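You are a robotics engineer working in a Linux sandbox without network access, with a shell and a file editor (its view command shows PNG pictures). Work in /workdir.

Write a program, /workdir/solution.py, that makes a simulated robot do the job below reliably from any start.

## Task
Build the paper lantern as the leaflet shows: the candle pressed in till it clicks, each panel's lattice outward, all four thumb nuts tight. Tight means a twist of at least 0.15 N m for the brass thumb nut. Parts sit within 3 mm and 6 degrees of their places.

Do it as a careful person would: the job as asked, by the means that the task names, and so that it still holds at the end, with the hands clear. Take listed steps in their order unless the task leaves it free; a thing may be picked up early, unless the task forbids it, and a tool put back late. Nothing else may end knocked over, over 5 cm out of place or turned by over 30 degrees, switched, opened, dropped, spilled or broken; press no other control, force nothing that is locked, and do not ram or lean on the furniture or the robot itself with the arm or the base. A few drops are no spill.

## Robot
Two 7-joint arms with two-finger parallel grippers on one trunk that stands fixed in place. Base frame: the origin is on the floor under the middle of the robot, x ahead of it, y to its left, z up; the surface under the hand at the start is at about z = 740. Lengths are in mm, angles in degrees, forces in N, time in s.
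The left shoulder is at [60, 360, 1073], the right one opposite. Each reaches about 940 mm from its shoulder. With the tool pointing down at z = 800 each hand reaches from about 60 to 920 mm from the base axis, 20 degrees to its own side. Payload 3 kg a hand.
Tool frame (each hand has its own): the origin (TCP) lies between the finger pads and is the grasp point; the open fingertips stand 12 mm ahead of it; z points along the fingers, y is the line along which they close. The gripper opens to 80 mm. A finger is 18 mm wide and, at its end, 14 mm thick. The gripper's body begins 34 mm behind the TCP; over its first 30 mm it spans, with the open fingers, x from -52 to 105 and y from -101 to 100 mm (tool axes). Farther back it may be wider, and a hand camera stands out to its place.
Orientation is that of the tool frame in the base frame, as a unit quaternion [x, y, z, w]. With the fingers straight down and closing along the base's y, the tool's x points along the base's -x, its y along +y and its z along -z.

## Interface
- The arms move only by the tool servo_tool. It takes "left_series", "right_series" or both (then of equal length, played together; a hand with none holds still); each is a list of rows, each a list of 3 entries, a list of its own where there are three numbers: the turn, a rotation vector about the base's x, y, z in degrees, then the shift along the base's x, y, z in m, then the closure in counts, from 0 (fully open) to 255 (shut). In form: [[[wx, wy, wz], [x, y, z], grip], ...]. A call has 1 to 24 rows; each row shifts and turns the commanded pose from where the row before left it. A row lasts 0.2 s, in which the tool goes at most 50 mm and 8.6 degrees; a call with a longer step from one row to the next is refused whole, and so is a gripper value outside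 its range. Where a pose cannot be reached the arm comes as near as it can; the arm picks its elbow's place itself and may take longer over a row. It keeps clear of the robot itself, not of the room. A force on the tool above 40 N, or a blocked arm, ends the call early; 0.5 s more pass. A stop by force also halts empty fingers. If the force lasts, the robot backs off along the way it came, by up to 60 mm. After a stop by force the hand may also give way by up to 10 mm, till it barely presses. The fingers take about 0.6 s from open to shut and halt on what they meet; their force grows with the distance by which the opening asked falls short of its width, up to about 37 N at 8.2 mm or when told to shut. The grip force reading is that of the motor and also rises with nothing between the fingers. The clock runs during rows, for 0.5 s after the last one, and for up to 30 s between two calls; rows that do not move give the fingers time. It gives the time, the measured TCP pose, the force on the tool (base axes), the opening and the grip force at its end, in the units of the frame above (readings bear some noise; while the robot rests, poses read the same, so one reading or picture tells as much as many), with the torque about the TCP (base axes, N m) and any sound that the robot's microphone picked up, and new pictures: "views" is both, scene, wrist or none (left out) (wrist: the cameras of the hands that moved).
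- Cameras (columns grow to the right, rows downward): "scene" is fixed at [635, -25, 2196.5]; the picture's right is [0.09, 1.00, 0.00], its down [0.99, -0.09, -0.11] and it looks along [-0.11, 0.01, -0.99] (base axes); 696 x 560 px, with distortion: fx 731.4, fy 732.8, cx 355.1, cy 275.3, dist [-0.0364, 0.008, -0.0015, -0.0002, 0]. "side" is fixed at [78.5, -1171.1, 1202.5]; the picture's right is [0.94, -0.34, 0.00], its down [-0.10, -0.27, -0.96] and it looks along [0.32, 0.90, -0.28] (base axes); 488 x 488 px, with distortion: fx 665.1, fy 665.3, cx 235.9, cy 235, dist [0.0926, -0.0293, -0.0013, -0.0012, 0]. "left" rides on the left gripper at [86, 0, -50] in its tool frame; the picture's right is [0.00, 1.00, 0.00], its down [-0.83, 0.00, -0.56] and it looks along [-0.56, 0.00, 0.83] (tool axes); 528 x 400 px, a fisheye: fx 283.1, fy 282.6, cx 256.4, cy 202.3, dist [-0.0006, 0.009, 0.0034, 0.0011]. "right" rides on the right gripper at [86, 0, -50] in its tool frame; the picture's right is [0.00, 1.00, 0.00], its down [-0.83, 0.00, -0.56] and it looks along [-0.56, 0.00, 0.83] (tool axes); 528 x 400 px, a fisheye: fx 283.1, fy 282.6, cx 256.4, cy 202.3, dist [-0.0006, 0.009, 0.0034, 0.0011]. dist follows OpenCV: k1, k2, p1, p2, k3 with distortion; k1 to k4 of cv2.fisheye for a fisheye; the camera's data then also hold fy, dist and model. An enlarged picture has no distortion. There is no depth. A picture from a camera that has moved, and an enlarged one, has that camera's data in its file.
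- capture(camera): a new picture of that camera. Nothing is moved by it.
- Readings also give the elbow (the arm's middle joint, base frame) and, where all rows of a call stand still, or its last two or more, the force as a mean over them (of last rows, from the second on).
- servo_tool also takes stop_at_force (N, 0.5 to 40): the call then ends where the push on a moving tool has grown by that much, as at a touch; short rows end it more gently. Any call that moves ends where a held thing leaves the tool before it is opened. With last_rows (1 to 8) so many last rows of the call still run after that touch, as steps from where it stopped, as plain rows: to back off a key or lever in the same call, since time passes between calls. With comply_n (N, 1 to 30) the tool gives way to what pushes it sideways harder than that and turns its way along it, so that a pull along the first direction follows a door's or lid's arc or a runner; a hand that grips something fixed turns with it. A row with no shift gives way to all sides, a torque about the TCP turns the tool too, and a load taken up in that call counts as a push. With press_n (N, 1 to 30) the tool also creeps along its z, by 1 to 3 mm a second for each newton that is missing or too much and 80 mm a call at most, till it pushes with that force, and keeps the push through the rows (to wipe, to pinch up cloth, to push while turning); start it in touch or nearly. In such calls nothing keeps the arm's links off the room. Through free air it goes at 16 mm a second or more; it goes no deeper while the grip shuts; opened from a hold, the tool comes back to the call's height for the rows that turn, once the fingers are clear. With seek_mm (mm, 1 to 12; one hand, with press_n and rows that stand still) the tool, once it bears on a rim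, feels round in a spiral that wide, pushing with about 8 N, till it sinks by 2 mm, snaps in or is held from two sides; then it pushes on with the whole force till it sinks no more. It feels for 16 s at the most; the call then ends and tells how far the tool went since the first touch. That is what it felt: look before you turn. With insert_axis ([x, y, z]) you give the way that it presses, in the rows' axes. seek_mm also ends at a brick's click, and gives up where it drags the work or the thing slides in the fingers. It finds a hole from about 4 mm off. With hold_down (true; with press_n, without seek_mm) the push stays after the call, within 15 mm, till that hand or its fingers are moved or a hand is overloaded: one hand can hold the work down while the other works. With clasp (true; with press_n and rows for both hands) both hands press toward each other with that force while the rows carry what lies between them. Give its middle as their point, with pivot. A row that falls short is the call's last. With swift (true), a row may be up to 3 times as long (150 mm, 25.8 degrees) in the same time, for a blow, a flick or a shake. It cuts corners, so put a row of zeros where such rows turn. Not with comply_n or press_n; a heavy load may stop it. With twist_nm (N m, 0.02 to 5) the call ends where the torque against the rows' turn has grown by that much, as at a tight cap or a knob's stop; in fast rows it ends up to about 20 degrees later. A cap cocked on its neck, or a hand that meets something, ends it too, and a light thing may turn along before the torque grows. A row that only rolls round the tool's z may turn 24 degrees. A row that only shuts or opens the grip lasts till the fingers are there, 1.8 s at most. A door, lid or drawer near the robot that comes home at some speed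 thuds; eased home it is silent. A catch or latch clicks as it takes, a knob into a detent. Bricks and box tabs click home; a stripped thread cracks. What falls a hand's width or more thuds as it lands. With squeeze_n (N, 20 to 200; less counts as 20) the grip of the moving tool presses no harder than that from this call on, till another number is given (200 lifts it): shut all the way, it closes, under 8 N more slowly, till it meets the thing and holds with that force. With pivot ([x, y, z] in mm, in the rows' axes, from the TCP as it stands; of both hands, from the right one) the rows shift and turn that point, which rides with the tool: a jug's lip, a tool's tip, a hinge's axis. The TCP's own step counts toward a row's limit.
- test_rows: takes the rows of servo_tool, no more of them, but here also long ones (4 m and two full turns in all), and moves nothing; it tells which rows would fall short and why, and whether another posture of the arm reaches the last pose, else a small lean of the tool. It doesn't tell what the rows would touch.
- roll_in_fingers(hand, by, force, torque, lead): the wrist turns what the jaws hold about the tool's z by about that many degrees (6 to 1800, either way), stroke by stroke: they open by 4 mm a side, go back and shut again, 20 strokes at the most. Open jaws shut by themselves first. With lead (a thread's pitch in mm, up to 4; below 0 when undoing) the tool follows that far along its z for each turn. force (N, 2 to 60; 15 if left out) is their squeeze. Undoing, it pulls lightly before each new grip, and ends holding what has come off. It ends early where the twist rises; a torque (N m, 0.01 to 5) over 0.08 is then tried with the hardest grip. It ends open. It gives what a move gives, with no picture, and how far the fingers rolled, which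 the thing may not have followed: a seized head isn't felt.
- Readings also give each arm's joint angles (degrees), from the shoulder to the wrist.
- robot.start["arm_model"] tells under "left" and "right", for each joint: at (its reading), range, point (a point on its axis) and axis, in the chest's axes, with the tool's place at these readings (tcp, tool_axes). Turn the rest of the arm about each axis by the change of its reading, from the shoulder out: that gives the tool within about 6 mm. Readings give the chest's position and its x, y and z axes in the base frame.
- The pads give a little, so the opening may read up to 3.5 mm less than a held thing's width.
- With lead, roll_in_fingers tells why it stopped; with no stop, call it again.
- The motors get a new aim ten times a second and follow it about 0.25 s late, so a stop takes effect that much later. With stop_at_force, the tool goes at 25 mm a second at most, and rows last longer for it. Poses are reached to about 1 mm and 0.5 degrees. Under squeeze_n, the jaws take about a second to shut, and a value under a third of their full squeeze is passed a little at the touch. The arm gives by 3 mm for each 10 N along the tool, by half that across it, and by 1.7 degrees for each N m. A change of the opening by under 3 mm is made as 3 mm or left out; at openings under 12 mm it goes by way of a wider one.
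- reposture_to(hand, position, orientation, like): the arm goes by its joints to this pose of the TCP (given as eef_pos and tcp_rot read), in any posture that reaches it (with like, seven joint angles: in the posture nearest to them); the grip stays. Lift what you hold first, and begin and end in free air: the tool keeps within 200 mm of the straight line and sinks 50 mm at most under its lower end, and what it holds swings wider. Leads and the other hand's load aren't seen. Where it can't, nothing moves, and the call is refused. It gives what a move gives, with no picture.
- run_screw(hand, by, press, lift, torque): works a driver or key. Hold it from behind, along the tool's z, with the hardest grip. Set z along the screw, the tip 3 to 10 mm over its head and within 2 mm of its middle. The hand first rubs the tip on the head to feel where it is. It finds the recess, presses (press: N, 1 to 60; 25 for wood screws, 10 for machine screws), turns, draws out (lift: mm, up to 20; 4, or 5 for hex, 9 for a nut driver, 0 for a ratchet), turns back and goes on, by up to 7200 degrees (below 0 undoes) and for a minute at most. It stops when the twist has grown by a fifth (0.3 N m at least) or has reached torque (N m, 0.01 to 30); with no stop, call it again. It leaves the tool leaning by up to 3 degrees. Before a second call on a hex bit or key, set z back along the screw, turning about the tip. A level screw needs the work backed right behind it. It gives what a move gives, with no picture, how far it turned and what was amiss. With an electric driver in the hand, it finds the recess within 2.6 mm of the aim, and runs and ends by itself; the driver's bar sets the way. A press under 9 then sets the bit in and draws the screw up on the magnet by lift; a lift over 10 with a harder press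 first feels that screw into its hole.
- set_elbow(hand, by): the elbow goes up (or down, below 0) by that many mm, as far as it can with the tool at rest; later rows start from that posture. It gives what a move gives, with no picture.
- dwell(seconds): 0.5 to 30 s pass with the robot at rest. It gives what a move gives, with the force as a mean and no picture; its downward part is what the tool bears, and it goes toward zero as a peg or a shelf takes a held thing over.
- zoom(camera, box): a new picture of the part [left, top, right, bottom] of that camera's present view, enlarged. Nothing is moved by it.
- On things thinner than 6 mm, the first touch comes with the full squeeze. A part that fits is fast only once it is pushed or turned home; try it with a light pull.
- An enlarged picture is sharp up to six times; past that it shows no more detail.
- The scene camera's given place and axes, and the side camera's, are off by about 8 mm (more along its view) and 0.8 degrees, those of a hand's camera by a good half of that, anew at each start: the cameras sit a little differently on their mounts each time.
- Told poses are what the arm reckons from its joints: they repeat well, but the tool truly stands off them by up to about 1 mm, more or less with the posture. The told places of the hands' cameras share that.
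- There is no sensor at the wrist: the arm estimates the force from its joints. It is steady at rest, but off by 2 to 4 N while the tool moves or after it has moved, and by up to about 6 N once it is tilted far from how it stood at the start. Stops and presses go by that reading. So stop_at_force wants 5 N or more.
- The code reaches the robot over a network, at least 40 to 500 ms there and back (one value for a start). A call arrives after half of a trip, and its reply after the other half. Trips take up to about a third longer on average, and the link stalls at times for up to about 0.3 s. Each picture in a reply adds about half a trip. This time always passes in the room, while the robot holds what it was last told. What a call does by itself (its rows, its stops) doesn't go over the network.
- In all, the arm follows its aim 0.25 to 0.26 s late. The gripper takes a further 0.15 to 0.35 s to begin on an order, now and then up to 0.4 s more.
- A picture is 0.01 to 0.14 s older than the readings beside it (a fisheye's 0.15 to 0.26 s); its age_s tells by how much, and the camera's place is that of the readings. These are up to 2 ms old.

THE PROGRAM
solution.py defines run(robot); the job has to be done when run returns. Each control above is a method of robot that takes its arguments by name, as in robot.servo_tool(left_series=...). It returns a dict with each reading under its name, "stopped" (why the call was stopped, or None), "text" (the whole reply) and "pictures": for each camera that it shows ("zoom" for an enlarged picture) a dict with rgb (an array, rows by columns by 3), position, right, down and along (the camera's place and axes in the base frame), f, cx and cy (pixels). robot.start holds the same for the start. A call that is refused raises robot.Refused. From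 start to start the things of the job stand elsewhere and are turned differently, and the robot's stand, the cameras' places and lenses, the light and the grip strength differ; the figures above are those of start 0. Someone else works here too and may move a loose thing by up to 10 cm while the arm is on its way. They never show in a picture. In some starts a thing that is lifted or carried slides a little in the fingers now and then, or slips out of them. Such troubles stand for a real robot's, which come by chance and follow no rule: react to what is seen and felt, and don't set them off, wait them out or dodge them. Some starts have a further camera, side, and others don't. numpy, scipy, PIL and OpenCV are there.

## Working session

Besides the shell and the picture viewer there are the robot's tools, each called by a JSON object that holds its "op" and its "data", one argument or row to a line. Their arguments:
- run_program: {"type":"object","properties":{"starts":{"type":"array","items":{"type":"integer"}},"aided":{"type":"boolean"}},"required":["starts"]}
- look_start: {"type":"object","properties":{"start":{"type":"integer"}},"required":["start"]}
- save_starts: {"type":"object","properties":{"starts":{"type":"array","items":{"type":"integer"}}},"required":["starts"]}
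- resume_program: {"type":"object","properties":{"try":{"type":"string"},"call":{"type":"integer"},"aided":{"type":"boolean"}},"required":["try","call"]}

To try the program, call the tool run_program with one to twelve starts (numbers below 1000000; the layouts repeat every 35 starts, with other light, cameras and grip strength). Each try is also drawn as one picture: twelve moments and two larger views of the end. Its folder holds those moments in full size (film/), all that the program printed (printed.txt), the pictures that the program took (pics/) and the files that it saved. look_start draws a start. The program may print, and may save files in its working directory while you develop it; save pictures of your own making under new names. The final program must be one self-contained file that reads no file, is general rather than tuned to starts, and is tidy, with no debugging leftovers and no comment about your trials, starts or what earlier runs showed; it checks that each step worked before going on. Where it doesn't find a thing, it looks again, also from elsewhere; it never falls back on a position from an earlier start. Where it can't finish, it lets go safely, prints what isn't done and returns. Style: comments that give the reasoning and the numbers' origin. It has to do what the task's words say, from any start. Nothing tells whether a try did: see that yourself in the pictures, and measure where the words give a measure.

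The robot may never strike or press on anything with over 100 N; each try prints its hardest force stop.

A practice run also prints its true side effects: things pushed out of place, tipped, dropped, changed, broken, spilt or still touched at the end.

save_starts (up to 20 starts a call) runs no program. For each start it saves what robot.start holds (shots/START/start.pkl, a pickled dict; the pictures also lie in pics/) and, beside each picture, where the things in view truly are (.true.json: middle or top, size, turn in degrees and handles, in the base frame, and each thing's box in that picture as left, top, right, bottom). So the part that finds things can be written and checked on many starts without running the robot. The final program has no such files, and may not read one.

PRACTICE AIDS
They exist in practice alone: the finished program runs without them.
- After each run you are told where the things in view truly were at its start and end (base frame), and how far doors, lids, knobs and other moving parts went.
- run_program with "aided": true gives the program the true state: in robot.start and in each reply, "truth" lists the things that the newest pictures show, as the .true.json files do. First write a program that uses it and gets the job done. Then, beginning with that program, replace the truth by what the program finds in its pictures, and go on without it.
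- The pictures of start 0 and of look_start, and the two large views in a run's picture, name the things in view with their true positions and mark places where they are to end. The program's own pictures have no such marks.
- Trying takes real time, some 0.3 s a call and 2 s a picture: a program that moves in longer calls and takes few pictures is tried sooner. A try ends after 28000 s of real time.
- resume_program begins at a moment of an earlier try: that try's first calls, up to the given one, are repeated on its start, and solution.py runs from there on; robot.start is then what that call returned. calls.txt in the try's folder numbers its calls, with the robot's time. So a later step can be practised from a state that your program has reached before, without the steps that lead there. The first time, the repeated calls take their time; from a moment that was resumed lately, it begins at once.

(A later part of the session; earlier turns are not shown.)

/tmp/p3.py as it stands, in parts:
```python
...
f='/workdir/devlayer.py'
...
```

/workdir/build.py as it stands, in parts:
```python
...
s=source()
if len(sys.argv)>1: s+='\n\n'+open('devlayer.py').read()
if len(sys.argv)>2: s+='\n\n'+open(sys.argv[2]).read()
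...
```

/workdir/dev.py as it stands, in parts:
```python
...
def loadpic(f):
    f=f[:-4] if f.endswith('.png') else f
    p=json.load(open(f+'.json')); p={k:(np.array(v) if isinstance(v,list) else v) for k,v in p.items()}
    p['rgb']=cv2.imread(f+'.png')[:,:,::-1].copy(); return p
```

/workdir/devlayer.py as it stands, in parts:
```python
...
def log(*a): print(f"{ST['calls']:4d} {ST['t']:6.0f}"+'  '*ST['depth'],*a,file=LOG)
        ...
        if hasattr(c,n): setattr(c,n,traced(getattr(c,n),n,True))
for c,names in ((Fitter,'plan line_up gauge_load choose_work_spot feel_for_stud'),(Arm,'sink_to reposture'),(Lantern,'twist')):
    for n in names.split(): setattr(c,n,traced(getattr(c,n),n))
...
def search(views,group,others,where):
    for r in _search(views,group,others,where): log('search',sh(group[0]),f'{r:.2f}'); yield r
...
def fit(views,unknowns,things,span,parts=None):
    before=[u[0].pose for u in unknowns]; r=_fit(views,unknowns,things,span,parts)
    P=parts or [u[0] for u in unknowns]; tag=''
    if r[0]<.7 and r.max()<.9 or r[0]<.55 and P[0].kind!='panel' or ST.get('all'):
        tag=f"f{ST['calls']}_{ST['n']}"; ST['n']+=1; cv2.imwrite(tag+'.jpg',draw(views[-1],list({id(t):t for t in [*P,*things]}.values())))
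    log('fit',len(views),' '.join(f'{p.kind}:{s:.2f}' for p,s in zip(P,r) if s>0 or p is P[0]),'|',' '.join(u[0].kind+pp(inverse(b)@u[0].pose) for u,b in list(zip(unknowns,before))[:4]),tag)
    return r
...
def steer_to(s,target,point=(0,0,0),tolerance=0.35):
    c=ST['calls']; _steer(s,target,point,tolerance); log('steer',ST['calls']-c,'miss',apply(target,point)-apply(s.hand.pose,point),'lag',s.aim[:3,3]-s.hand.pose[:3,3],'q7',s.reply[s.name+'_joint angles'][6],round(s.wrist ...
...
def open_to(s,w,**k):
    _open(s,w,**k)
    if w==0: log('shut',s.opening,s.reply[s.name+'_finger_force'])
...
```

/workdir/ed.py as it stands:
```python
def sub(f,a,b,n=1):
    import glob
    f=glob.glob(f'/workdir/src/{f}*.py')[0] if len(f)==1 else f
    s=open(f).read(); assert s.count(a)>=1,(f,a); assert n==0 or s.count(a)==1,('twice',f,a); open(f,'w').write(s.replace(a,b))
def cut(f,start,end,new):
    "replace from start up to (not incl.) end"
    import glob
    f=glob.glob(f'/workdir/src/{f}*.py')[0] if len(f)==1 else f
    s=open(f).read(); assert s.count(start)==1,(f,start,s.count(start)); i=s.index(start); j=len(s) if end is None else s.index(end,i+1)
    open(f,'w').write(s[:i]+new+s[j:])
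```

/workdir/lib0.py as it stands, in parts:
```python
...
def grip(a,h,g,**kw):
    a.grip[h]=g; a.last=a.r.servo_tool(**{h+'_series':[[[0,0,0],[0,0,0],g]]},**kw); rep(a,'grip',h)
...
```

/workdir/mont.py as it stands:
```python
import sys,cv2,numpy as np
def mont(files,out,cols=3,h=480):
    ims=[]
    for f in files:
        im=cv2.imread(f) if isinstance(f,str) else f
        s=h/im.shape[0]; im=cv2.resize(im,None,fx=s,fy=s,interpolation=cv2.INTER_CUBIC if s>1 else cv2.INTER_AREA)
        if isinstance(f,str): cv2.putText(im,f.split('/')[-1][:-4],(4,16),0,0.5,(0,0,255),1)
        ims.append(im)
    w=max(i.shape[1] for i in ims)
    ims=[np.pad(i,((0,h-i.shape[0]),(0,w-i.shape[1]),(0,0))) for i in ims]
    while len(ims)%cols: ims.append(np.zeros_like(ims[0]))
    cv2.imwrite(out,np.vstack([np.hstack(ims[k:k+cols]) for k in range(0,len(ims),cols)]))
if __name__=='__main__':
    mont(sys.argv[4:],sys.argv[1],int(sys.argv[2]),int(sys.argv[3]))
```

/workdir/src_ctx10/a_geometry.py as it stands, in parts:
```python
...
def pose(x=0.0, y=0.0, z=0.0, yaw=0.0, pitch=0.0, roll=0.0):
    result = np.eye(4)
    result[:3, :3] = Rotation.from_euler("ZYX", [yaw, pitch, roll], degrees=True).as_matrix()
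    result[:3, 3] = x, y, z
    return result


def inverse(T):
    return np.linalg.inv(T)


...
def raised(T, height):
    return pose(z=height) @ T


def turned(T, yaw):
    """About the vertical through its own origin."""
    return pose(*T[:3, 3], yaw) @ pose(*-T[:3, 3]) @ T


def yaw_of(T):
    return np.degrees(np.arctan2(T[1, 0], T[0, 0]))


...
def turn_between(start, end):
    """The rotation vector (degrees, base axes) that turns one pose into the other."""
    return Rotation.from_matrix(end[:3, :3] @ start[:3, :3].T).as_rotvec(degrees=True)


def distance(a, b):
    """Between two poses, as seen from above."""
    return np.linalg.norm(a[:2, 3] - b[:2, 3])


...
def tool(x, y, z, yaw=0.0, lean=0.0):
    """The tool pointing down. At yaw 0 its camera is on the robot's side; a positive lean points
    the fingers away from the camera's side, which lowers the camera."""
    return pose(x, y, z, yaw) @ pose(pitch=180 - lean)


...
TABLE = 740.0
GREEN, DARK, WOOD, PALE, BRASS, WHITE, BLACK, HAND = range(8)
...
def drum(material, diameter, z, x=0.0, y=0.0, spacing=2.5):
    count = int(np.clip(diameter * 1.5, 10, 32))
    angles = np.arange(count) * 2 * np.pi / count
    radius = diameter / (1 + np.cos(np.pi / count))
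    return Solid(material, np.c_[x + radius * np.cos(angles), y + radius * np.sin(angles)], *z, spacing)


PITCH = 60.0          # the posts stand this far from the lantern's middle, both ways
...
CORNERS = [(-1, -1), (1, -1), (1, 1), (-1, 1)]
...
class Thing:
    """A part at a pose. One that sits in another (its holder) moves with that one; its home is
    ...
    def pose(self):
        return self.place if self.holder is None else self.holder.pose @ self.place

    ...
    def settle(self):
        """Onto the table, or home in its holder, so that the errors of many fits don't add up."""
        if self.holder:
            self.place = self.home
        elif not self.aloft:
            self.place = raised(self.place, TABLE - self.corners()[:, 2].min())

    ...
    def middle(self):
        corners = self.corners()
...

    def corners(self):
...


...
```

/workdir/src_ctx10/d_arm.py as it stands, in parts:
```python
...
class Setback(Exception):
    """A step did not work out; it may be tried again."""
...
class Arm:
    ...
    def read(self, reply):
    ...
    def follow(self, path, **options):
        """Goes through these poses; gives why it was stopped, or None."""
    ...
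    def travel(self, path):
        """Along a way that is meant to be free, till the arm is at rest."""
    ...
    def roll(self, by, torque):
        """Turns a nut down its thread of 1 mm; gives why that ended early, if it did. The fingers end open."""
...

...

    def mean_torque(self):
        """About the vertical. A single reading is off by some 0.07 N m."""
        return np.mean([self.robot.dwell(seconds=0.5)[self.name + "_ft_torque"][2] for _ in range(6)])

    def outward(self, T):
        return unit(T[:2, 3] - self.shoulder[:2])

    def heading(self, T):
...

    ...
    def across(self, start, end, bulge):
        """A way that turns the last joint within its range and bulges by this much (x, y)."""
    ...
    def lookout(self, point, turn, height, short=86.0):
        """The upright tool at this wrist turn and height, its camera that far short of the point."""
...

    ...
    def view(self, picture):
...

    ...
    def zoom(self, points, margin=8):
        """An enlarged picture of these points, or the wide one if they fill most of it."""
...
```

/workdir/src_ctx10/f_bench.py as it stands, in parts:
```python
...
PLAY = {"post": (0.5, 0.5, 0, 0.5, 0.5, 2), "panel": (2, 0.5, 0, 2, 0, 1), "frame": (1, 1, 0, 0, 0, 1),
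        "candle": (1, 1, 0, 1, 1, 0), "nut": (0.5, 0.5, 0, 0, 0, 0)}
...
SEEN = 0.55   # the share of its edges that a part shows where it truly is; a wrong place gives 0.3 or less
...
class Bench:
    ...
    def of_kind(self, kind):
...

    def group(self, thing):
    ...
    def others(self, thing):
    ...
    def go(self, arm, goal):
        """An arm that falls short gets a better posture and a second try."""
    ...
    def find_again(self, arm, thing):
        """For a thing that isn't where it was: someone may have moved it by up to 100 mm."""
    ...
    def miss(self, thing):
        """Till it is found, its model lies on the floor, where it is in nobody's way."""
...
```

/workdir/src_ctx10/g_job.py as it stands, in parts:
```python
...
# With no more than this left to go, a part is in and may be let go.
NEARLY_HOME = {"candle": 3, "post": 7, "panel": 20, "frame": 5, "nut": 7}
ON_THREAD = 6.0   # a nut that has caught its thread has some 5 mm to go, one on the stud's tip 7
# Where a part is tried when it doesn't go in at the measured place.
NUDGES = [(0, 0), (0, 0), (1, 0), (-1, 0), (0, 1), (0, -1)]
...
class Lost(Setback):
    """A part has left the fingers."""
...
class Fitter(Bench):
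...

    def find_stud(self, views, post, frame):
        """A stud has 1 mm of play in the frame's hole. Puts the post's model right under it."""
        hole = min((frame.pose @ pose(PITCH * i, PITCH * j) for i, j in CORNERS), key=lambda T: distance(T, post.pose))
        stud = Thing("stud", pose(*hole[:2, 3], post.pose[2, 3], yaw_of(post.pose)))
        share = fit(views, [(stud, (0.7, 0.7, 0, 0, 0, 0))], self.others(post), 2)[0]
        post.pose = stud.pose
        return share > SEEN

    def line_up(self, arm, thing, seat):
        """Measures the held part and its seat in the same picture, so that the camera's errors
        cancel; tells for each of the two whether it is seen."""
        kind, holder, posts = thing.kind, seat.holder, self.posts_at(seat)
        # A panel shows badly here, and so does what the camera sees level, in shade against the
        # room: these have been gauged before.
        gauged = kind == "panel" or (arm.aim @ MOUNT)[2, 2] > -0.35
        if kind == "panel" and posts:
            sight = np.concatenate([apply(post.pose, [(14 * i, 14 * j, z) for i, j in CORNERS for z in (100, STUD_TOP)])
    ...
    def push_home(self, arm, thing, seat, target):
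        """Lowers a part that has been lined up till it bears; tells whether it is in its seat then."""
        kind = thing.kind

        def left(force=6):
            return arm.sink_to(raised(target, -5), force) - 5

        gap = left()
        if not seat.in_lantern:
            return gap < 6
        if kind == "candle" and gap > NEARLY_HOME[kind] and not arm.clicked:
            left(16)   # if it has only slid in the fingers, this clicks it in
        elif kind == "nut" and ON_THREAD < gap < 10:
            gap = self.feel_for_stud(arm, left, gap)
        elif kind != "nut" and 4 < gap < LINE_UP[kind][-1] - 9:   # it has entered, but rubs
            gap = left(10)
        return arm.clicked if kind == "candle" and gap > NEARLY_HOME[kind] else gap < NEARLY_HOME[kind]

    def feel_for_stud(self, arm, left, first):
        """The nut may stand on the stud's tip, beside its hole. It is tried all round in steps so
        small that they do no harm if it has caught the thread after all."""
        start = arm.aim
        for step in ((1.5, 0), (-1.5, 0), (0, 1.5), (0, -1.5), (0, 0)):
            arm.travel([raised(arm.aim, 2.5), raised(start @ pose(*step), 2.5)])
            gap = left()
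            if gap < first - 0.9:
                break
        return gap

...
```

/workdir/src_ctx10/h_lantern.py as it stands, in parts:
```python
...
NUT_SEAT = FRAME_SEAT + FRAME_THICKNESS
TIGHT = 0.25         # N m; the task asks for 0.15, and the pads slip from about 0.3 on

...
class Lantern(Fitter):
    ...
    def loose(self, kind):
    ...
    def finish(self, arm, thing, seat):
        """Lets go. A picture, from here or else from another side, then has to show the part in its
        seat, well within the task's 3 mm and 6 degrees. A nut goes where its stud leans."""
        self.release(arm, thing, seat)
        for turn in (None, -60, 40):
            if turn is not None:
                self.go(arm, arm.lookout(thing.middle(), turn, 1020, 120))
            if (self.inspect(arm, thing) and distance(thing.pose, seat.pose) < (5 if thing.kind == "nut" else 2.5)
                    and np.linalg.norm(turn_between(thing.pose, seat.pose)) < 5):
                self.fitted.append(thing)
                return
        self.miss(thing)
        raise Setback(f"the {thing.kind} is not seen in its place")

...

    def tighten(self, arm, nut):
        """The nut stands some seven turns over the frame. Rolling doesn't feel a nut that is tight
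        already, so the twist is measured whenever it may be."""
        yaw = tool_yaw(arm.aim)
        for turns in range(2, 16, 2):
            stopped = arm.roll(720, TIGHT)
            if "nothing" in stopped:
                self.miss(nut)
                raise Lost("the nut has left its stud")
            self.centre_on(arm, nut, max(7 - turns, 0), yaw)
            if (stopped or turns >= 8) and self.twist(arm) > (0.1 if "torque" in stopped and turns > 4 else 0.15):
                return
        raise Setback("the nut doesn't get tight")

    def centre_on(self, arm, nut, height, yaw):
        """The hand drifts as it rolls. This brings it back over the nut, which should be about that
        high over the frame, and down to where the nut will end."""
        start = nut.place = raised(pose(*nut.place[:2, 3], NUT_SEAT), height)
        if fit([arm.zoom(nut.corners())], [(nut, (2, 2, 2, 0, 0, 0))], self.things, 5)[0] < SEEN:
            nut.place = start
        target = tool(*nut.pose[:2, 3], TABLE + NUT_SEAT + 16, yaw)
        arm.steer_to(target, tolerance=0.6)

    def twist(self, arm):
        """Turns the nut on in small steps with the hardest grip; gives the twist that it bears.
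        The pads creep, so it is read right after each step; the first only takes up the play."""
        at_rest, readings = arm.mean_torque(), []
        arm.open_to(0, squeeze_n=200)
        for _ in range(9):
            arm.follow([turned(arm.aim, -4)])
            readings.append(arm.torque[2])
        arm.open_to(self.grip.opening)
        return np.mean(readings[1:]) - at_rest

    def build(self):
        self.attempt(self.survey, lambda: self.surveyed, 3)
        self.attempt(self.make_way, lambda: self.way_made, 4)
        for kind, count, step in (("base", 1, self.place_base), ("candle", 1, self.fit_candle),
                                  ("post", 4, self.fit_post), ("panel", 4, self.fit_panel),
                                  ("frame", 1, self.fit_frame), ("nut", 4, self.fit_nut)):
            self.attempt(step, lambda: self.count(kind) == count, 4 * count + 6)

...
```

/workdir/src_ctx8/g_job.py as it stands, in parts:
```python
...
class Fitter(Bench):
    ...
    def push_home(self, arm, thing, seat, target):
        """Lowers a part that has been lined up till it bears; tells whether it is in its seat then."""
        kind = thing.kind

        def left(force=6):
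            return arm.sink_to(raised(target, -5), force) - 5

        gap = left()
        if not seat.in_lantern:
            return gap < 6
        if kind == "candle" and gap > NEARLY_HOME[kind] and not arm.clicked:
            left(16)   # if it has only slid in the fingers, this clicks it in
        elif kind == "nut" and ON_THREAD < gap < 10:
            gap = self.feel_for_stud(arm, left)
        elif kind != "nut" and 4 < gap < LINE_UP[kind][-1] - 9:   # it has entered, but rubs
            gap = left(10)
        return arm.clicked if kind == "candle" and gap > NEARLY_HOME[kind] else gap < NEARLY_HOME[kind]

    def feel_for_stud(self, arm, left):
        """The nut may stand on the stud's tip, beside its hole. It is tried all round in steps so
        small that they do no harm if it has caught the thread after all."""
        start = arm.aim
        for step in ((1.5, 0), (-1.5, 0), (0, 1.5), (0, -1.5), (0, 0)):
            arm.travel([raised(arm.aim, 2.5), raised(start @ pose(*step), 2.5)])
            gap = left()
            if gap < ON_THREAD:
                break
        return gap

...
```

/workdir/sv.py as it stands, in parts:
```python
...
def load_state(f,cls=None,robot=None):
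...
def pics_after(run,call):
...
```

```bash
cd /workdir
python3 - <<'E'
from ed import *
cut('d','    def mean_torque(self):','    def outward','''    def twist_in_steps(self, steps):
        """Turns clockwise in small steps; gives the mean twist against that. The estimate of the
        torque and the wrist's give of 1.7 degrees per N m both tell it, each to about 0.08 N m at
        a time. The pads creep, so it is read right after each step; the first takes up the play."""
        readings = []
        for _ in range(steps):
            self.follow([turned(self.aim, -4)])
            readings.append((self.torque[2], turn_between(self.aim, self.hand.pose)[2] / 1.7))
        return np.mean(readings[1:])

''')
cut('h','    def tighten(self, arm, nut):','    def build','''    def tighten(self, arm, nut):
        """The nut stands five turns over the frame, and the fingers slip a little as they roll it.
        Rolling doesn't feel a nut that is tight already, so the twist is measured whenever it may be."""
        for turns in range(2, 16, 2):
            stopped = arm.roll(720, ROLLED_TIGHT)
            if "nothing" in stopped:
                self.miss(nut)
                raise Lost("the nut has left its stud")
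            self.centre_on(arm, nut, max(6.5 - turns, 0))
            if (stopped or turns >= 6) and self.bears_twist(arm, nut):
                return
        raise Setback("the nut doesn't get tight")

    def centre_on(self, arm, nut, height):
        """The hand drifts as it rolls, may shift the lantern, and may end half a turn round. This
        brings it back over the nut, which should be about that high over the frame, down to where
        the nut will end, and to where the last joint has room for a stroke."""
        frame, = self.of_kind("frame")
        nut.place = raised(pose(*nut.place[:2, 3], NUT_SEAT), height)
        start = self.base.place, nut.place
        unknowns = [(self.base, (2, 2, 0, 0, 0, 1)), (nut, (1, 1, 2, 0, 0, 0))]
        if fit([arm.zoom(nut.corners(), 30)], unknowns, self.things, 5, [nut, frame])[0] < SEEN:
            self.base.place, nut.place = start
        target = tool(*nut.pose[:2, 3], TABLE + NUT_SEAT + 16, arm.heading(nut.pose) + 40 - 45 * arm.side)
        arm.open_to(self.grip.opening)
        arm.travel(arm.across(arm.aim, target, np.zeros(2)))
        arm.steer_to(target, tolerance=0.6)

    def bears_twist(self, arm, nut):
        """Turns the nut on with the hardest grip, under which the pads slip at about 0.3 N m. The
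        joints' own friction is taken out by the same turn in the air. A loose nut reads 0.05 N m
        or less; in between, it is tried again."""
        for count in range(4):
            if count:
                self.centre_on(arm, nut, 0)
            in_air = arm.twist_in_steps(7)
            arm.open_to(0, squeeze_n=200)
            twist = arm.twist_in_steps(11) - in_air
            arm.open_to(self.grip.opening)
            if not 0.06 < twist < TIGHT:
                break
        return twist >= TIGHT

''')
sub('h','TIGHT = 0.25         # N m; the task asks for 0.15, and the pads slip from about 0.3 on',
'''TIGHT = 0.15         # N m, as the task asks
ROLLED_TIGHT = 0.25  # where rolling is to stop''')
cut('g','    def find_stud(self, views, post, frame):','    def line_up','''    def find_stud(self, views, post, frame):
        """A stud has 1.5 mm of play in the frame's hole, and bright streaks that pass for edges,
        so it is tried all round. Puts the post's model right under it."""
        hole = min((frame.pose @ pose(PITCH * i, PITCH * j) for i, j in CORNERS), key=lambda T: distance(T, post.pose))
        best = (0.0, post.pose)
        for offset in [(0, 0), *1.2 * np.array(CORNERS)]:
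            stud = Thing("stud", pose(*hole[:2, 3] + offset, post.pose[2, 3], yaw_of(post.pose)))
            share = fit(views, [(stud, (0.7, 0.7, 0, 0, 0, 0))], self.others(post), 2)[0]
            best = max(best, (share, stud.pose), key=lambda entry: entry[0])
        post.pose = best[1]
        return best[0] > SEEN

''')
sub('g','''NEARLY_HOME = {"candle": 3, "post": 7, "panel": 20, "frame": 5, "nut": 7}
ON_THREAD = 6.0   # a nut that has caught its thread has some 5 mm to go, one on the stud's tip 7
''','''# A nut that has caught its thread has some 5 mm to go, one on the stud's tip 7.
NEARLY_HOME = {"candle": 3, "post": 7, "panel": 20, "frame": 5, "nut": 6}
''')
sub('g','elif kind == "nut" and ON_THREAD < gap < 10:','elif kind == "nut" and NEARLY_HOME[kind] < gap < 10:')
sub('g','''            if gap < first - 0.9:
                break
        return gap''','''            if gap < NEARLY_HOME["nut"]:
                break
        return gap''')
sub('g','def feel_for_stud(self, arm, left, first):','def feel_for_stud(self, arm, left):')
sub('g','self.feel_for_stud(arm, left, gap)','self.feel_for_stud(arm, left)')
sub('h','''        for turn in (None, -60, 40):
            if turn is not None:
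                self.go(arm, arm.lookout(thing.middle(), turn, 1020, 120))
''','''        for turn in (None, -60, 40):
            if turn == 40:   # the lantern may have been shifted
                self.find_again(arm, self.base)
            if turn is not None:
                self.go(arm, arm.lookout(thing.middle(), turn, 1020, 120))
''')
sub('devlayer.py',"(Lantern,'twist')","(Arm,'twist_in_steps'),(Lantern,'bears_twist')")
E
cat > t_st.py <<'E'
# offline: stud multi-start on the cases that missed
from sv import *
import sv
for run in sys.argv[1:]:
    L=open(f'runs/{run}/log.txt').read().split('\n'); step=None
    for k,l in enumerate(L):
        if '> fit_nut' in l: step=int(l.split()[0])
        if 'stud:' in l:
            call=int(l.split()[0]); b=load_state(f'runs/{run}/step{step}.pkl'); lu=L[k+1]; a=[x for x in b.arms if x.name in lu][0]
            g=lambda s:[float(v) for v in re.split('[ |]',re.search(s+r'\((.*?)\)',lu)[1])]
            n,s=g('nut'),g('seat'); a.opening=23.2
            nut=min(b.loose('nut'),key=lambda t:t.pose[2,3]); nut.holder=None; nut.place=pose(*n[:4])
            V=[a.view(loadpic(f)) for f in pics_after(run,call-3)[:2]]
            V[0].screens.append(Thing('hand',V[0].tool@inverse(V[1].tool)@nut.pose,solids=[drum(HAND,18,(-1,4)),drum(HAND,27,(3,18.5))]))
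            post=min(b.of_kind('post'),key=lambda t:distance(t.pose,pose(*s[:3]))); fr=b.of_kind('frame')[0]
            for p in(b.base,post,fr): p.settle()
            sh=fit(V,[(b.base,(2,2,2,0,0,1)),(post,PLAY['post']),(fr,PLAY['frame'])],b.things,4,[nut,*b.group(b.base)])
            hole=min((fr.pose@pose(60*i,60*j) for i,j in CORNERS),key=lambda T:distance(T,post.pose)); out=[]
            for o in [(0,0),*1.2*np.array(CORNERS)]:
                st=Thing('stud',pose(*hole[:2,3]+o,post.pose[2,3],yaw_of(post.pose))); r=fit(V,[(st,(.7,.7,0,0,0,0))],b.others(post),2)[0]
                out.append('%.2f(%.1f %.1f)'%(r,*(st.pose[:2,3]-hole[:2,3])))
            print(run[4:],call,re.search(r'stud:\S+',l)[0],[x.split('=>')[1] for x in L[k:k+9] if 'sink_to' in x][:1],*out)
E
python3 t_st.py 044_start77 044_start74 044_start81 044_start84 044_start75 044_start78 2>&1 | tail -30
```

```text
start77 422 stud:0.64 [' 11.87'] 0.64(-0.0 -0.5) 0.64(-0.0 -0.5) 0.64(-0.0 -0.5) 0.88(-0.4 1.9) 0.88(-0.4 1.9)
start77 498 stud:0.97 [' 10.06'] 0.95(-0.2 1.6) 0.41(-1.8 0.4) 0.54(1.7 -1.0) 0.95(-0.2 1.6) 0.95(-0.2 1.6)
start77 558 stud:0.89 [' 10.25'] 0.94(-1.6 0.2) 0.91(-1.6 0.2) 0.56(0.8 -1.0) 0.48(1.4 0.6) 0.75(-1.0 1.6)
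start77 611 stud:0.97 [' 9.77'] 0.98(1.0 0.1) 0.94(0.7 0.1) 0.96(1.0 0.1) 0.98(1.0 0.1) 0.98(1.0 0.1)
start74 385 stud:0.57 [' 11.99'] 0.58(-0.0 -0.0) 0.69(0.0 -0.4) 0.68(0.0 -0.5) 1.00(-0.5 1.8) 1.00(-0.5 1.8)
start74 445 stud:0.98 [' 10.03'] 0.98(1.1 -0.4) 1.00(1.1 -0.4) 0.96(1.1 -0.4) 0.96(1.1 -0.4) 0.38(-0.6 1.5)
start74 553 stud:0.98 [' 10.09'] 0.98(-0.7 -0.5) 0.98(-0.7 -0.5) 0.98(-0.7 -0.5) 0.60(1.1 0.7) 0.98(-0.7 -0.5)
start74 613 stud:0.98 [' 9.93'] 0.98(1.1 -1.0) 0.98(1.1 -1.0) 0.98(1.1 -1.0) 0.43(0.5 0.9) 0.49(0.5 0.9)
start81 695 stud:0.94 [' 9.72'] 0.94(1.2 -0.1) 0.51(-0.6 -1.0) 0.94(1.2 -0.1) 0.94(1.2 -0.1) 0.65(0.7 0.8)
start81 889 stud:0.96 [' 9.37'] 0.96(0.6 1.2) 0.33(-1.2 -1.1) 0.64(1.1 -0.6) 0.96(0.6 1.2) 0.96(0.6 1.2)
start81 992 stud:0.96 [' 9.49'] 0.96(0.7 -1.8) 0.94(0.7 -1.9) 0.96(0.7 -1.9) 0.61(0.7 -0.2) 0.36(-0.1 -0.1)
start81 1066 stud:0.73 [' 11.63'] 0.71(1.1 -0.1) 1.00(-0.5 -1.5) 0.75(1.1 -0.1) 0.73(1.1 -0.1) 0.32(0.3 0.7)
start84 438 stud:0.91 [' 10.24'] 0.93(0.2 0.1) 0.93(0.2 0.1) 0.93(0.2 0.1) 0.93(0.2 0.1) 0.93(0.2 0.1)
start84 498 stud:0.78 [' 10.43'] 0.76(0.2 0.7) 0.91(-0.7 -0.8) 0.89(-0.6 -0.8) 0.72(0.2 0.7) 0.80(0.2 0.7)
start84 569 stud:0.91 [' 10.32'] 0.91(0.2 -0.8) 0.91(0.2 -0.8) 0.89(0.2 -0.7) 0.70(1.8 0.5) 0.96(0.2 -0.7)
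start84 717 stud:0.71 [' 10.17'] 0.70(-0.9 0.4) 0.96(-1.0 -0.7) 0.59(1.2 -0.9) 0.44(1.2 0.4) 0.70(-0.9 0.4)
start75 362 stud:0.93 [' 10.18'] 0.95(-0.5 -0.8) 0.95(-0.5 -0.8) 0.95(-0.5 -0.8) 0.70(-0.1 0.4) 0.70(-0.2 0.4)
start75 431 stud:1.00 [' 10.21'] 1.00(-0.9 1.3) 0.54(-0.9 -0.8) 0.43(1.1 -0.9) 0.62(1.3 1.4) 1.00(-0.9 1.3)
start75 504 stud:0.98 [' 10.25'] 0.98(0.4 -1.6) 0.98(0.4 -1.6) 0.98(0.4 -1.6) 0.55(0.2 0.9) 0.58(0.2 0.9)
start75 596 stud:0.75 [' 10.16'] 0.74(-0.5 -1.1) 0.75(-0.5 -1.2) 0.72(-0.5 -1.1) 0.64(1.8 1.4) 0.32(-0.3 1.5)
start78 397 stud:0.98 [' 12.01'] 0.98(-0.4 1.4) 0.22(-0.1 -1.4) 0.49(1.0 -0.7) 0.98(-0.4 1.4) 0.98(-0.4 1.4)
start78 461 stud:0.96 [' 9.80'] 0.93(-0.6 -0.3) 0.93(-0.6 -0.3) 0.93(-0.6 -0.3) 0.67(0.8 1.2) 0.93(-0.6 -0.3)
start78 538 stud:0.88 [' 9.79'] 0.88(1.2 0.9) 0.56(-0.4 -0.8) 0.88(1.2 0.9) 0.88(1.2 0.9) 0.88(1.2 0.9)
start78 613 stud:0.90 [' 9.80'] 0.96(1.3 -0.2) 0.84(1.2 -0.3) 0.96(1.3 -0.2) 0.64(2.0 1.3) 0.48(-2.6 2.1)
```

```bash
cd /workdir; f=runs/044_start83/log.txt; n=$(grep -n "> fit_nut" $f | sed -n 3p | cut -d: -f1); tail -n +$n $f | grep -E "!!|> fit_nut|plan|identify|look_for|tip_up|move_aside|STOP|gauge_load|> release|sink_to" | sed 's/  */ /g' | cut -c1-200 | head -90
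```

```text
 513 1342 > fit_nut 
 514 1342 plan => right nut(595.5 -266.4 740.0|4.9 0.0 0.0) grip(0.0 0.0 18.5|-150.0 0.0 -180.0)c0.1 seat(359.8 -136.4 914.0|36.1 0.0 0.0)
 525 1362 gauge_load right nut(596.1 -264.7 762.6|1.0 -0.1 -0.1) => 1.00
 526 1364 STOP stopped in row 4 (right hand): the held thing left the tool; the commanded pose is now the measured one heard None
 526 1364 !! lower the right arm was stopped on its way: stopped in row 4 (right hand): the held thing left the tool; the commanded pose is now the measured one
 526 1364 !! put the nut has slipped from the fingers
 528 1368 > look_for nut(594.4 -265.7 0.0|0.0 0.0 0.0)
 534 1378 > identify nut(565.7 -231.7 757.4|-1.9 1.0 179.9)
 540 1397 identify => True
 540 1397 look_for => True
 540 1397 > fit_nut 
 540 1397 !! plan no grip takes the nut to its place
 540 1397 > move_aside 
 541 1397 plan => right nut(838.2 -223.2 740.0|-6.3 0.0 0.0) grip(0.0 0.0 16.0|-150.0 10.0 180.0)c1.2 seat(685.0 -495.0 740.0|-28.5 0.0 0.0)
 545 1410 plan => right nut(838.7 -220.8 740.0|-3.8 0.0 0.0) grip(0.0 0.0 16.0|-150.0 10.0 180.0)c1.2 seat(685.0 -495.0 740.0|-26.2 0.0 0.0)
 551 1422 gauge_load right nut(839.3 -220.4 763.3|-4.1 0.0 0.0) => 0.94
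 554 1431 sink_to right (685.0 -495.0 753.4|-176.2 10.0 180.0) 6 => 3.29
 554 1431 > release right nut(685.7 -494.6 738.3|-26.0 0.2 0.0) seat(685.0 -495.0 740.0|-26.2 0.0 0.0)
 557 1438 > fit_nut 
 558 1438 plan => right nut(685.0 -495.0 740.0|-26.2 0.0 0.0) grip(0.0 0.0 18.5|-135.0 0.0 -180.0)c0.1 seat(359.8 -136.4 914.0|36.1 0.0 0.0)
 567 1456 gauge_load right nut(685.2 -493.6 762.5|-29.1 -0.2 -0.1) => 0.97
 568 1459 STOP stopped in row 5 (right hand): the held thing left the tool; the commanded pose is now the measured one heard thud
 568 1459 !! lower the right arm was stopped on its way: stopped in row 5 (right hand): the held thing left the tool; the commanded pose is now the measured one
 568 1459 !! put the nut has slipped from the fingers
 570 1463 > look_for nut(685.2 -494.3 0.0|0.0 0.0 0.0)
 576 1473 > identify nut(780.5 -550.3 757.7|70.1 0.4 179.7)
 582 1491 identify => True
 582 1491 look_for => True
 582 1491 > fit_nut 
 582 1491 !! plan no grip takes the nut to its place
 582 1491 > tip_up nut(781.4 -550.1 757.0|157.1 0.0 180.0)
 583 1491 plan => right nut(781.4 -550.1 757.0|157.1 0.0 180.0) grip(2.9 -2.7 1.0|-42.9 -32.0 0.0)c1.6 seat(666.6 -564.2 755.1|128.9 -45.8 -107.4)
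 593 1516 gauge_load right nut(783.0 -548.4 780.2|157.1 0.1 179.6) => 0.63
 596 1525 sink_to right (666.4 -564.4 755.7|-153.7 -46.0 180.0) 6 => 2.76
 596 1525 > release right nut(667.1 -564.4 752.8|128.6 -45.7 -107.2) seat(666.6 -564.2 755.1|128.9 -45.8 -107.4)
 599 1532 > look_for nut(658.4 -568.6 0.0|0.0 0.0 0.0)
 605 1545 > identify nut(677.6 -579.4 753.4|-22.2 84.9 119.8)
 611 1563 identify => True
 611 1563 look_for => True
 611 1563 > fit_nut 
 611 1563 !! plan no grip takes the nut to its place
 611 1563 > tip_up nut(678.2 -580.6 752.1|-154.3 90.0 0.0)
 612 1563 plan => right nut(678.2 -580.6 752.1|-154.3 90.0 0.0) grip(-3.9 0.0 14.5|0.0 -58.0 180.0)c1.6 seat(659.3 -580.3 741.7|-155.1 12.0 0.0)
 620 1581 gauge_load right nut(682.5 -578.3 775.8|37.8 89.9 -164.5) => 0.75
 623 1590 sink_to right (660.7 -580.1 755.4|-155.1 -46.0 -180.0) 6 => 0.98
 626 1597 sink_to right (660.7 -580.1 755.4|-155.1 -46.0 -180.0) 6 => 0.88
 629 1604 sink_to right (659.8 -580.5 755.2|-155.1 -46.0 -180.0) 6 => 1.29
 629 1604 > release right nut(658.1 -580.9 737.7|-155.1 12.2 0.1) seat(659.3 -580.3 741.7|-155.1 12.0 0.0)
 632 1611 > look_for nut(657.4 -581.2 0.0|0.0 0.0 0.0)
 638 1623 > identify nut(659.6 -581.6 757.6|86.9 -0.1 179.2)
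 644 1641 identify => True
 644 1641 look_for => True
 644 1641 > fit_nut 
 645 1641 plan => right nut(659.2 -580.8 740.0|-13.1 0.0 0.0) grip(0.0 0.0 18.5|-150.0 0.0 -180.0)c0.1 seat(527.5 -162.7 914.0|36.1 0.0 0.0)
 655 1665 gauge_load right nut(659.7 -580.4 763.3|-16.3 0.1 -0.2) => 1.00
 667 1690 sink_to right (530.4 -161.5 929.3|-112.8 0.0 -180.0) 6 => 9.60
 723 2022 > release right nut(530.7 -165.5 913.4|37.2 0.0 0.0) seat(529.9 -161.6 914.0|37.2 0.0 0.0)
 728 2035 > fit_nut 
 728 2035 !! plan no grip takes the nut to its place
 728 2035 > tip_up nut(564.1 -232.1 757.0|61.7 0.0 180.0)
 729 2035 plan => right nut(564.1 -232.1 757.0|61.7 0.0 180.0) grip(-2.1 3.4 1.0|121.7 -32.0 -0.0)c1.6 seat(491.5 -444.0 755.1|-48.9 31.0 104.0)
 739 2056 gauge_load right nut(563.9 -229.9 781.1|61.9 0.1 179.9) => 0.88
 742 2066 sink_to right (489.7 -445.5 757.0|-146.2 -46.0 -180.0) 6 => 19.66
 745 2071 sink_to right (489.7 -445.5 757.0|-146.2 -46.0 -180.0) 6 => 15.96
 748 2076 sink_to right (490.3 -446.1 756.5|-146.2 -46.0 -180.0) 6 => 14.17
 751 2081 sink_to right (489.1 -444.9 757.6|-146.2 -46.0 -180.0) 6 => 13.45
 754 2087 sink_to right (489.8 -446.0 757.9|-146.2 -46.0 -180.0) 6 => 12.83
 757 2092 sink_to right (489.6 -445.0 756.2|-146.2 -46.0 -180.0) 6 => 14.29
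 762 2106 sink_to right (568.7 -239.5 751.2|-59.8 32.0 180.0) 6 => 4.34
 762 2106 > release right nut(564.8 -233.3 756.3|61.9 0.1 179.8) seat(564.8 -233.3 757.0|61.9 0.0 180.0)
 764 2110 !! put the nut doesn't go into its place
 765 2113 > fit_nut 
 765 2113 !! plan no grip takes the nut to its place
 765 2113 > tip_up nut(564.8 -233.3 757.0|61.9 0.0 180.0)
 766 2113 plan => right nut(564.8 -233.3 757.0|61.9 0.0 180.0) grip(-2.1 3.4 1.0|121.9 -32.0 0.0)c1.6 seat(521.8 -380.1 755.1|-85.1 31.1 104.1)
 770 2119 plan => right nut(567.8 -235.7 757.0|61.4 0.0 180.0) grip(-2.1 3.4 1.0|121.9 -32.0 0.0)c1.6 seat(521.8 -380.1 755.1|-85.1 31.1 104.1)
 776 2130 gauge_load right nut(566.3 -233.0 780.2|61.5 -0.2 -179.9) => 0.94
 780 2144 sink_to right (520.2 -380.3 757.6|177.5 -46.0 180.0) 6 => 3.21
 780 2144 > release right nut(522.1 -380.8 753.3|-84.8 31.2 104.2) seat(521.8 -380.1 755.1|-85.1 31.1 104.1)
 783 2151 > look_for nut(513.2 -379.6 0.0|0.0 0.0 0.0)
 789 2162 > identify nut(526.2 -374.1 751.6|170.6 81.8 -2.3)
 795 2178 identify => True
 795 2178 look_for => True
 795 2178 > fit_nut 
 795 2178 !! plan no grip takes the nut to its place
 795 2178 > tip_up nut(526.4 -372.7 752.1|177.3 90.0 0.0)
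 795 2178 !! plan no grip takes the nut to its place
 795 2178 > move_aside 
 796 2178 plan => right nut(526.4 -372.7 752.1|177.3 90.0 0.0) grip(-3.9 -0.0 6.5|180.0 -60.0 0.0)c1.5 seat(528.5 -380.4 752.1|177.5 90.0 0.0)
 806 2200 gauge_load right nut(526.5 -372.1 774.8|14.4 89.9 -162.6) => 1.00
```

```bash
cd /workdir; f=runs/044_start83/log.txt; n=$(grep -n "^ 806" $f | tail -1 | cut -d: -f1); tail -n +$n $f | grep -E "!!|> fit_nut|plan|identify|look_for|tip_up|move_aside|STOP|gauge_load|> release|sink_to" | sed 's/  */ /g' | cut -c1-180 | head -24; grep -E "^ 7(39|4[0-3]) " $f | sed 's/  */ /g' | cut -c1-200;  echo; f=runs/044_start85/log.txt; grep -E "!!|STOP|> fit_panel|identify|look_for|gauge_load.*panel|> release.*panel|sink_to|plan.*panel" $f | sed -n '/fit_panel/,$p' | sed 's/  */ /g' | cut -c1-190 | head -60
```

```text
 809 2207 sink_to right (522.4 -380.1 752.5|177.5 -30.0 180.0) 6 => 3.62
 809 2207 > release right nut(528.8 -380.4 750.8|116.6 90.0 -60.4) seat(528.5 -380.4 752.1|177.5 90.0 0.0)
 814 2221 > fit_nut 
 814 2221 !! plan no grip takes the nut to its place
 814 2221 > tip_up nut(528.5 -380.4 752.1|177.5 90.0 0.0)
 814 2221 !! plan no grip takes the nut to its place
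 814 2221 > move_aside 
 815 2221 plan => right nut(528.5 -380.4 752.1|177.5 90.0 0.0) grip(-3.9 -0.0 6.5|180.0 -75.0 0.0)c0.8 seat(503.3 -446.6 752.1|168.9 90.0 0.0)
 824 2237 gauge_load right nut(529.3 -378.8 775.1|31.2 89.9 -146.6) => 1.00
 827 2245 sink_to right (497.4 -445.5 752.4|168.9 -15.0 180.0) 6 => 3.48
 827 2245 > release right nut(503.6 -446.6 750.6|-27.2 89.9 163.7) seat(503.3 -446.6 752.1|168.9 90.0 0.0)
 830 2252 > fit_nut 
 830 2252 !! plan no grip takes the nut to its place
 830 2252 > tip_up nut(503.3 -446.6 752.1|168.9 90.0 0.0)
 830 2252 !! plan no grip takes the nut to its place
 830 2252 > move_aside 
 831 2252 plan => right nut(503.3 -446.6 752.1|168.9 90.0 0.0) grip(-3.9 -0.0 10.5|180.0 -90.0 0.0)c0.0 seat(508.3 -451.7 752.1|168.4 90.0 0.0)
 839 2265 gauge_load right nut(505.0 -445.6 775.2|98.8 89.8 -69.0) => 1.00
 842 2272 sink_to right (498.1 -449.7 752.7|168.4 0.0 180.0) 6 => 3.36
 842 2272 > release right nut(508.6 -452.4 750.5|129.0 89.8 -39.0) seat(508.3 -451.7 752.1|168.4 90.0 0.0)
 845 2279 > fit_nut 
 845 2279 !! plan no grip takes the nut to its place
 845 2279 > tip_up nut(508.3 -451.7 752.1|168.4 90.0 0.0)
 845 2279 !! plan no grip takes the nut to its place
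 739 2056 fit 1 nut:0.88 | nut(1.8 -3.3 0.5|-0.0 0.0 0.0) 
 739 2056 gauge_load right nut(563.9 -229.9 781.1|61.9 0.1 179.9) => 0.88
 739 2056 > put right nut(563.9 -229.9 781.1|61.9 0.1 179.9) seat(491.5 -444.0 755.1|-48.9 31.0 104.0)
 739 2056 > lower right nut(563.9 -229.9 781.1|61.9 0.1 179.9) seat(491.5 -444.0 755.1|-48.9 31.0 104.0) 0 0 False
 741 2064 steer 1 miss [ 0.64 -0.31 0.25] lag [ 0.8 0.61 -0.62] q7 -59.8 -45 stretch 493
 742 2066 touch stopped in row 5 ( stopped in row 5 (right hand): the arm was blocked (forearm on something outside); the commanded pose is now the measured one F [-2.1, 0.7, 1.6] T [-0.04, -0.26, 0.5
 742 2066 sink_to right (489.7 -445.5 757.0|-146.2 -46.0 -180.0) 6 => 19.66
 743 2067 lower => False
 743 2067 > lower right nut(495.1 -445.0 780.4|-48.6 30.8 104.8) seat(491.5 -444.0 755.1|-48.9 31.0 104.0) 0 0 True

 306 563 > fit_panel 
 310 571 plan => left panel(648.2 153.5 748.0|-79.1 0.0 -2.4) grip(-15.0 0.0 114.0|180.0 0.0 180.0)c0.6 seat(391.7 -48.6 770.0|-140.9 0.0 0.0)
 314 579 plan => left panel(647.6 155.9 748.0|-79.3 0.0 -2.0) grip(-15.0 0.0 114.0|180.0 0.0 180.0)c0.6 seat(391.7 -48.6 770.0|-140.9 0.0 0.0)
 322 594 gauge_load left panel(509.2 70.2 960.7|-140.5 -0.5 -0.1) => 0.85
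 326 603 sink_to left (403.6 -38.0 1018.1|39.1 -0.5 -180.0) 6 => -0.90
 334 617 sink_to left (403.6 -38.3 879.1|39.3 -0.5 -180.0) 6 => 5.40
 334 617 > release left panel(392.1 -49.0 770.5|-140.9 -0.2 -0.1) seat(390.9 -48.8 770.0|-140.4 0.0 0.0)
 338 623 > fit_panel 
 340 630 plan => right panel(530.0 133.2 748.0|-79.3 0.0 0.0) grip(15.0 0.0 114.0|-0.0 0.0 180.0)c0.6 seat(383.3 -132.8 770.0|-50.7 0.0 0.0)
 349 647 STOP stopped in row 5 (right hand): the held thing left the tool; the commanded pose is now the measured one heard None
 349 647 !! lower the right arm was stopped on its way: stopped in row 5 (right hand): the held thing left the tool; the commanded pose is now the measured one
 349 647 !! put the panel has slipped from the fingers
 350 648 > look_for panel(482.6 88.4 0.0|0.0 0.0 0.0)
 357 663 > identify panel(537.0 -68.8 742.7|-166.2 0.1 87.7)
 364 688 identify => True
 364 688 look_for => True
 364 688 > fit_panel 
 365 688 plan => right panel(569.4 139.8 748.0|-79.5 0.0 -1.8) grip(0.0 0.0 124.5|-0.0 0.0 180.0)c4.0 seat(383.3 -132.8 770.0|-50.7 0.0 0.0)
 377 713 gauge_load right panel(383.2 48.5 960.3|-50.7 -0.1 -0.0) => 0.93
 381 721 sink_to right (383.5 -133.8 1028.3|-50.5 0.2 180.0) 6 => -0.62
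 385 731 sink_to right (383.4 -134.3 889.3|-50.4 0.2 180.0) 6 => 5.08
 385 731 > release right panel(383.7 -134.2 770.1|-50.7 -0.1 -0.0) seat(382.8 -134.1 770.0|-50.4 0.0 0.0)
 389 736 > fit_panel 
 390 736 plan => right panel(607.9 150.8 748.0|-77.6 0.0 -0.1) grip(15.0 0.0 114.0|-0.0 0.0 180.0)c0.6 seat(475.7 -57.8 770.0|129.4 0.0 0.0)
 394 741 plan => right panel(608.8 147.3 748.0|-79.5 0.0 2.0) grip(15.0 0.0 114.0|-0.0 0.0 180.0)c0.6 seat(475.7 -57.8 770.0|129.4 0.0 0.0)
 402 756 gauge_load right panel(655.5 63.7 959.4|129.6 -0.5 0.0) => 0.97
 406 764 sink_to right (465.6 -44.9 1017.6|129.3 0.6 -180.0) 6 => -0.68
 415 779 sink_to right (465.6 -44.6 878.6|129.5 0.6 -180.0) 6 => 9.12
 416 781 sink_to right (465.6 -44.6 878.6|129.5 0.6 -180.0) 10 => 9.02
 416 781 > release right panel(475.6 -56.9 774.0|129.6 0.1 0.1) seat(475.1 -56.5 770.0|129.5 0.0 0.0)
 420 786 > fit_panel 
 420 786 !! plan no grip takes the panel to its place
 420 786 !! fit_panel no grip takes the panel to its place
 420 786 > fit_panel 
 420 786 !! plan no grip takes the panel to its place
 420 786 !! fit_panel no grip takes the panel to its place
 420 786 > fit_panel 
 420 786 !! plan no grip takes the panel to its place
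 420 786 !! fit_panel no grip takes the panel to its place
 420 786 > fit_panel 
 420 786 !! plan no grip takes the panel to its place
 420 786 !! fit_panel no grip takes the panel to its place
 420 786 > fit_panel 
 420 786 !! plan no grip takes the panel to its place
 420 786 !! fit_panel no grip takes the panel to its place
 420 786 > fit_panel 
 420 786 !! plan no grip takes the panel to its place
 420 786 !! fit_panel no grip takes the panel to its place
 420 786 > fit_panel 
 420 786 !! plan no grip takes the panel to its place
 420 786 !! fit_panel no grip takes the panel to its place
 420 786 > fit_panel 
 420 786 !! plan no grip takes the panel to its place
 420 786 !! fit_panel no grip takes the panel to its place
 420 786 > fit_panel 
 420 786 !! plan no grip takes the panel to its place
 420 786 !! fit_panel no grip takes the panel to its place
 420 786 > fit_panel 
 420 786 !! plan no grip takes the panel to its place
 420 786 !! fit_panel no grip takes the panel to its place
```

```bash
cd /workdir; python3 - <<'E'
from sv import *
import subprocess
fs=pics_after('044_start85',350)[:6]; g=pics_after('044_start85',416)[:1]; print(fs,g)
subprocess.run(['python3','mont.py','m.png','3','380',*fs[3:6],fs[0],*g,sorted(glob.glob('runs/044_start85/film/*'))[-1]])
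E
grep -E "^ (36[0-4]) " runs/044_start85/log.txt | sed 's/  */ /g' | cut -c1-170 | tail -12; ls runs/044_start85/film | tr '\n' ' '
```

```text
['runs/044_start85/pics/398_left.png', 'runs/044_start85/pics/400_left.png', 'runs/044_start85/pics/402_left.png', 'runs/044_start85/pics/405_zoom.png', 'runs/044_start85/pics/407_zoom.png', 'runs/044_start85/pics/409_zoom.png'] ['runs/044_start85/pics/467_zoom.png']
 364 688 fit 3 panel:0.99 | panel(-0.5 11.5 1.7|-12.6 -1.9 -5.9) 
 364 688 fit 3 panel:0.61 | panel(0.5 -11.1 1.7|-12.4 1.8 6.0) f364_28
 364 688 hunt panel(519.2 -9.6 740.2|132.1 -0.0 0.0) (0.0 0.0 0.0|0.0 0.0 0.0) True => 2.60
 364 688 fit 3 panel:0.03 | panel(2.1 -0.8 3.5|0.5 -1.2 -0.3) f364_29
 364 688 fit 3 panel:0.03 | panel(-1.2 0.4 5.8|-1.2 1.5 0.2) f364_30
 364 688 hunt panel(465.1 26.8 794.6|52.3 86.9 90.1) (0.0 0.0 0.0|0.0 90.0 0.0) True => 2.38
 364 688 fit 3 panel:0.03 | panel(3.4 -2.7 3.5|-3.3 -3.9 -0.4) f364_31
 364 688 fit 3 panel:0.03 | panel(3.2 1.7 0.3|-2.6 -1.9 0.7) f364_32
 364 688 identify => True
 364 688 look_for => True
 364 688 joints [ -11 6 52 115 -5 62 -124] [-32 -29 1 140 0 69 -31]
 364 688 > fit_panel 
00_0s.png 01_24s.png 02_68s.png 03_115s.png 04_145s.png 05_184s.png 06_260s.png 07_326s.png 08_404s.png 09_501s.png 10_696s.png 11_792s.png 
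```

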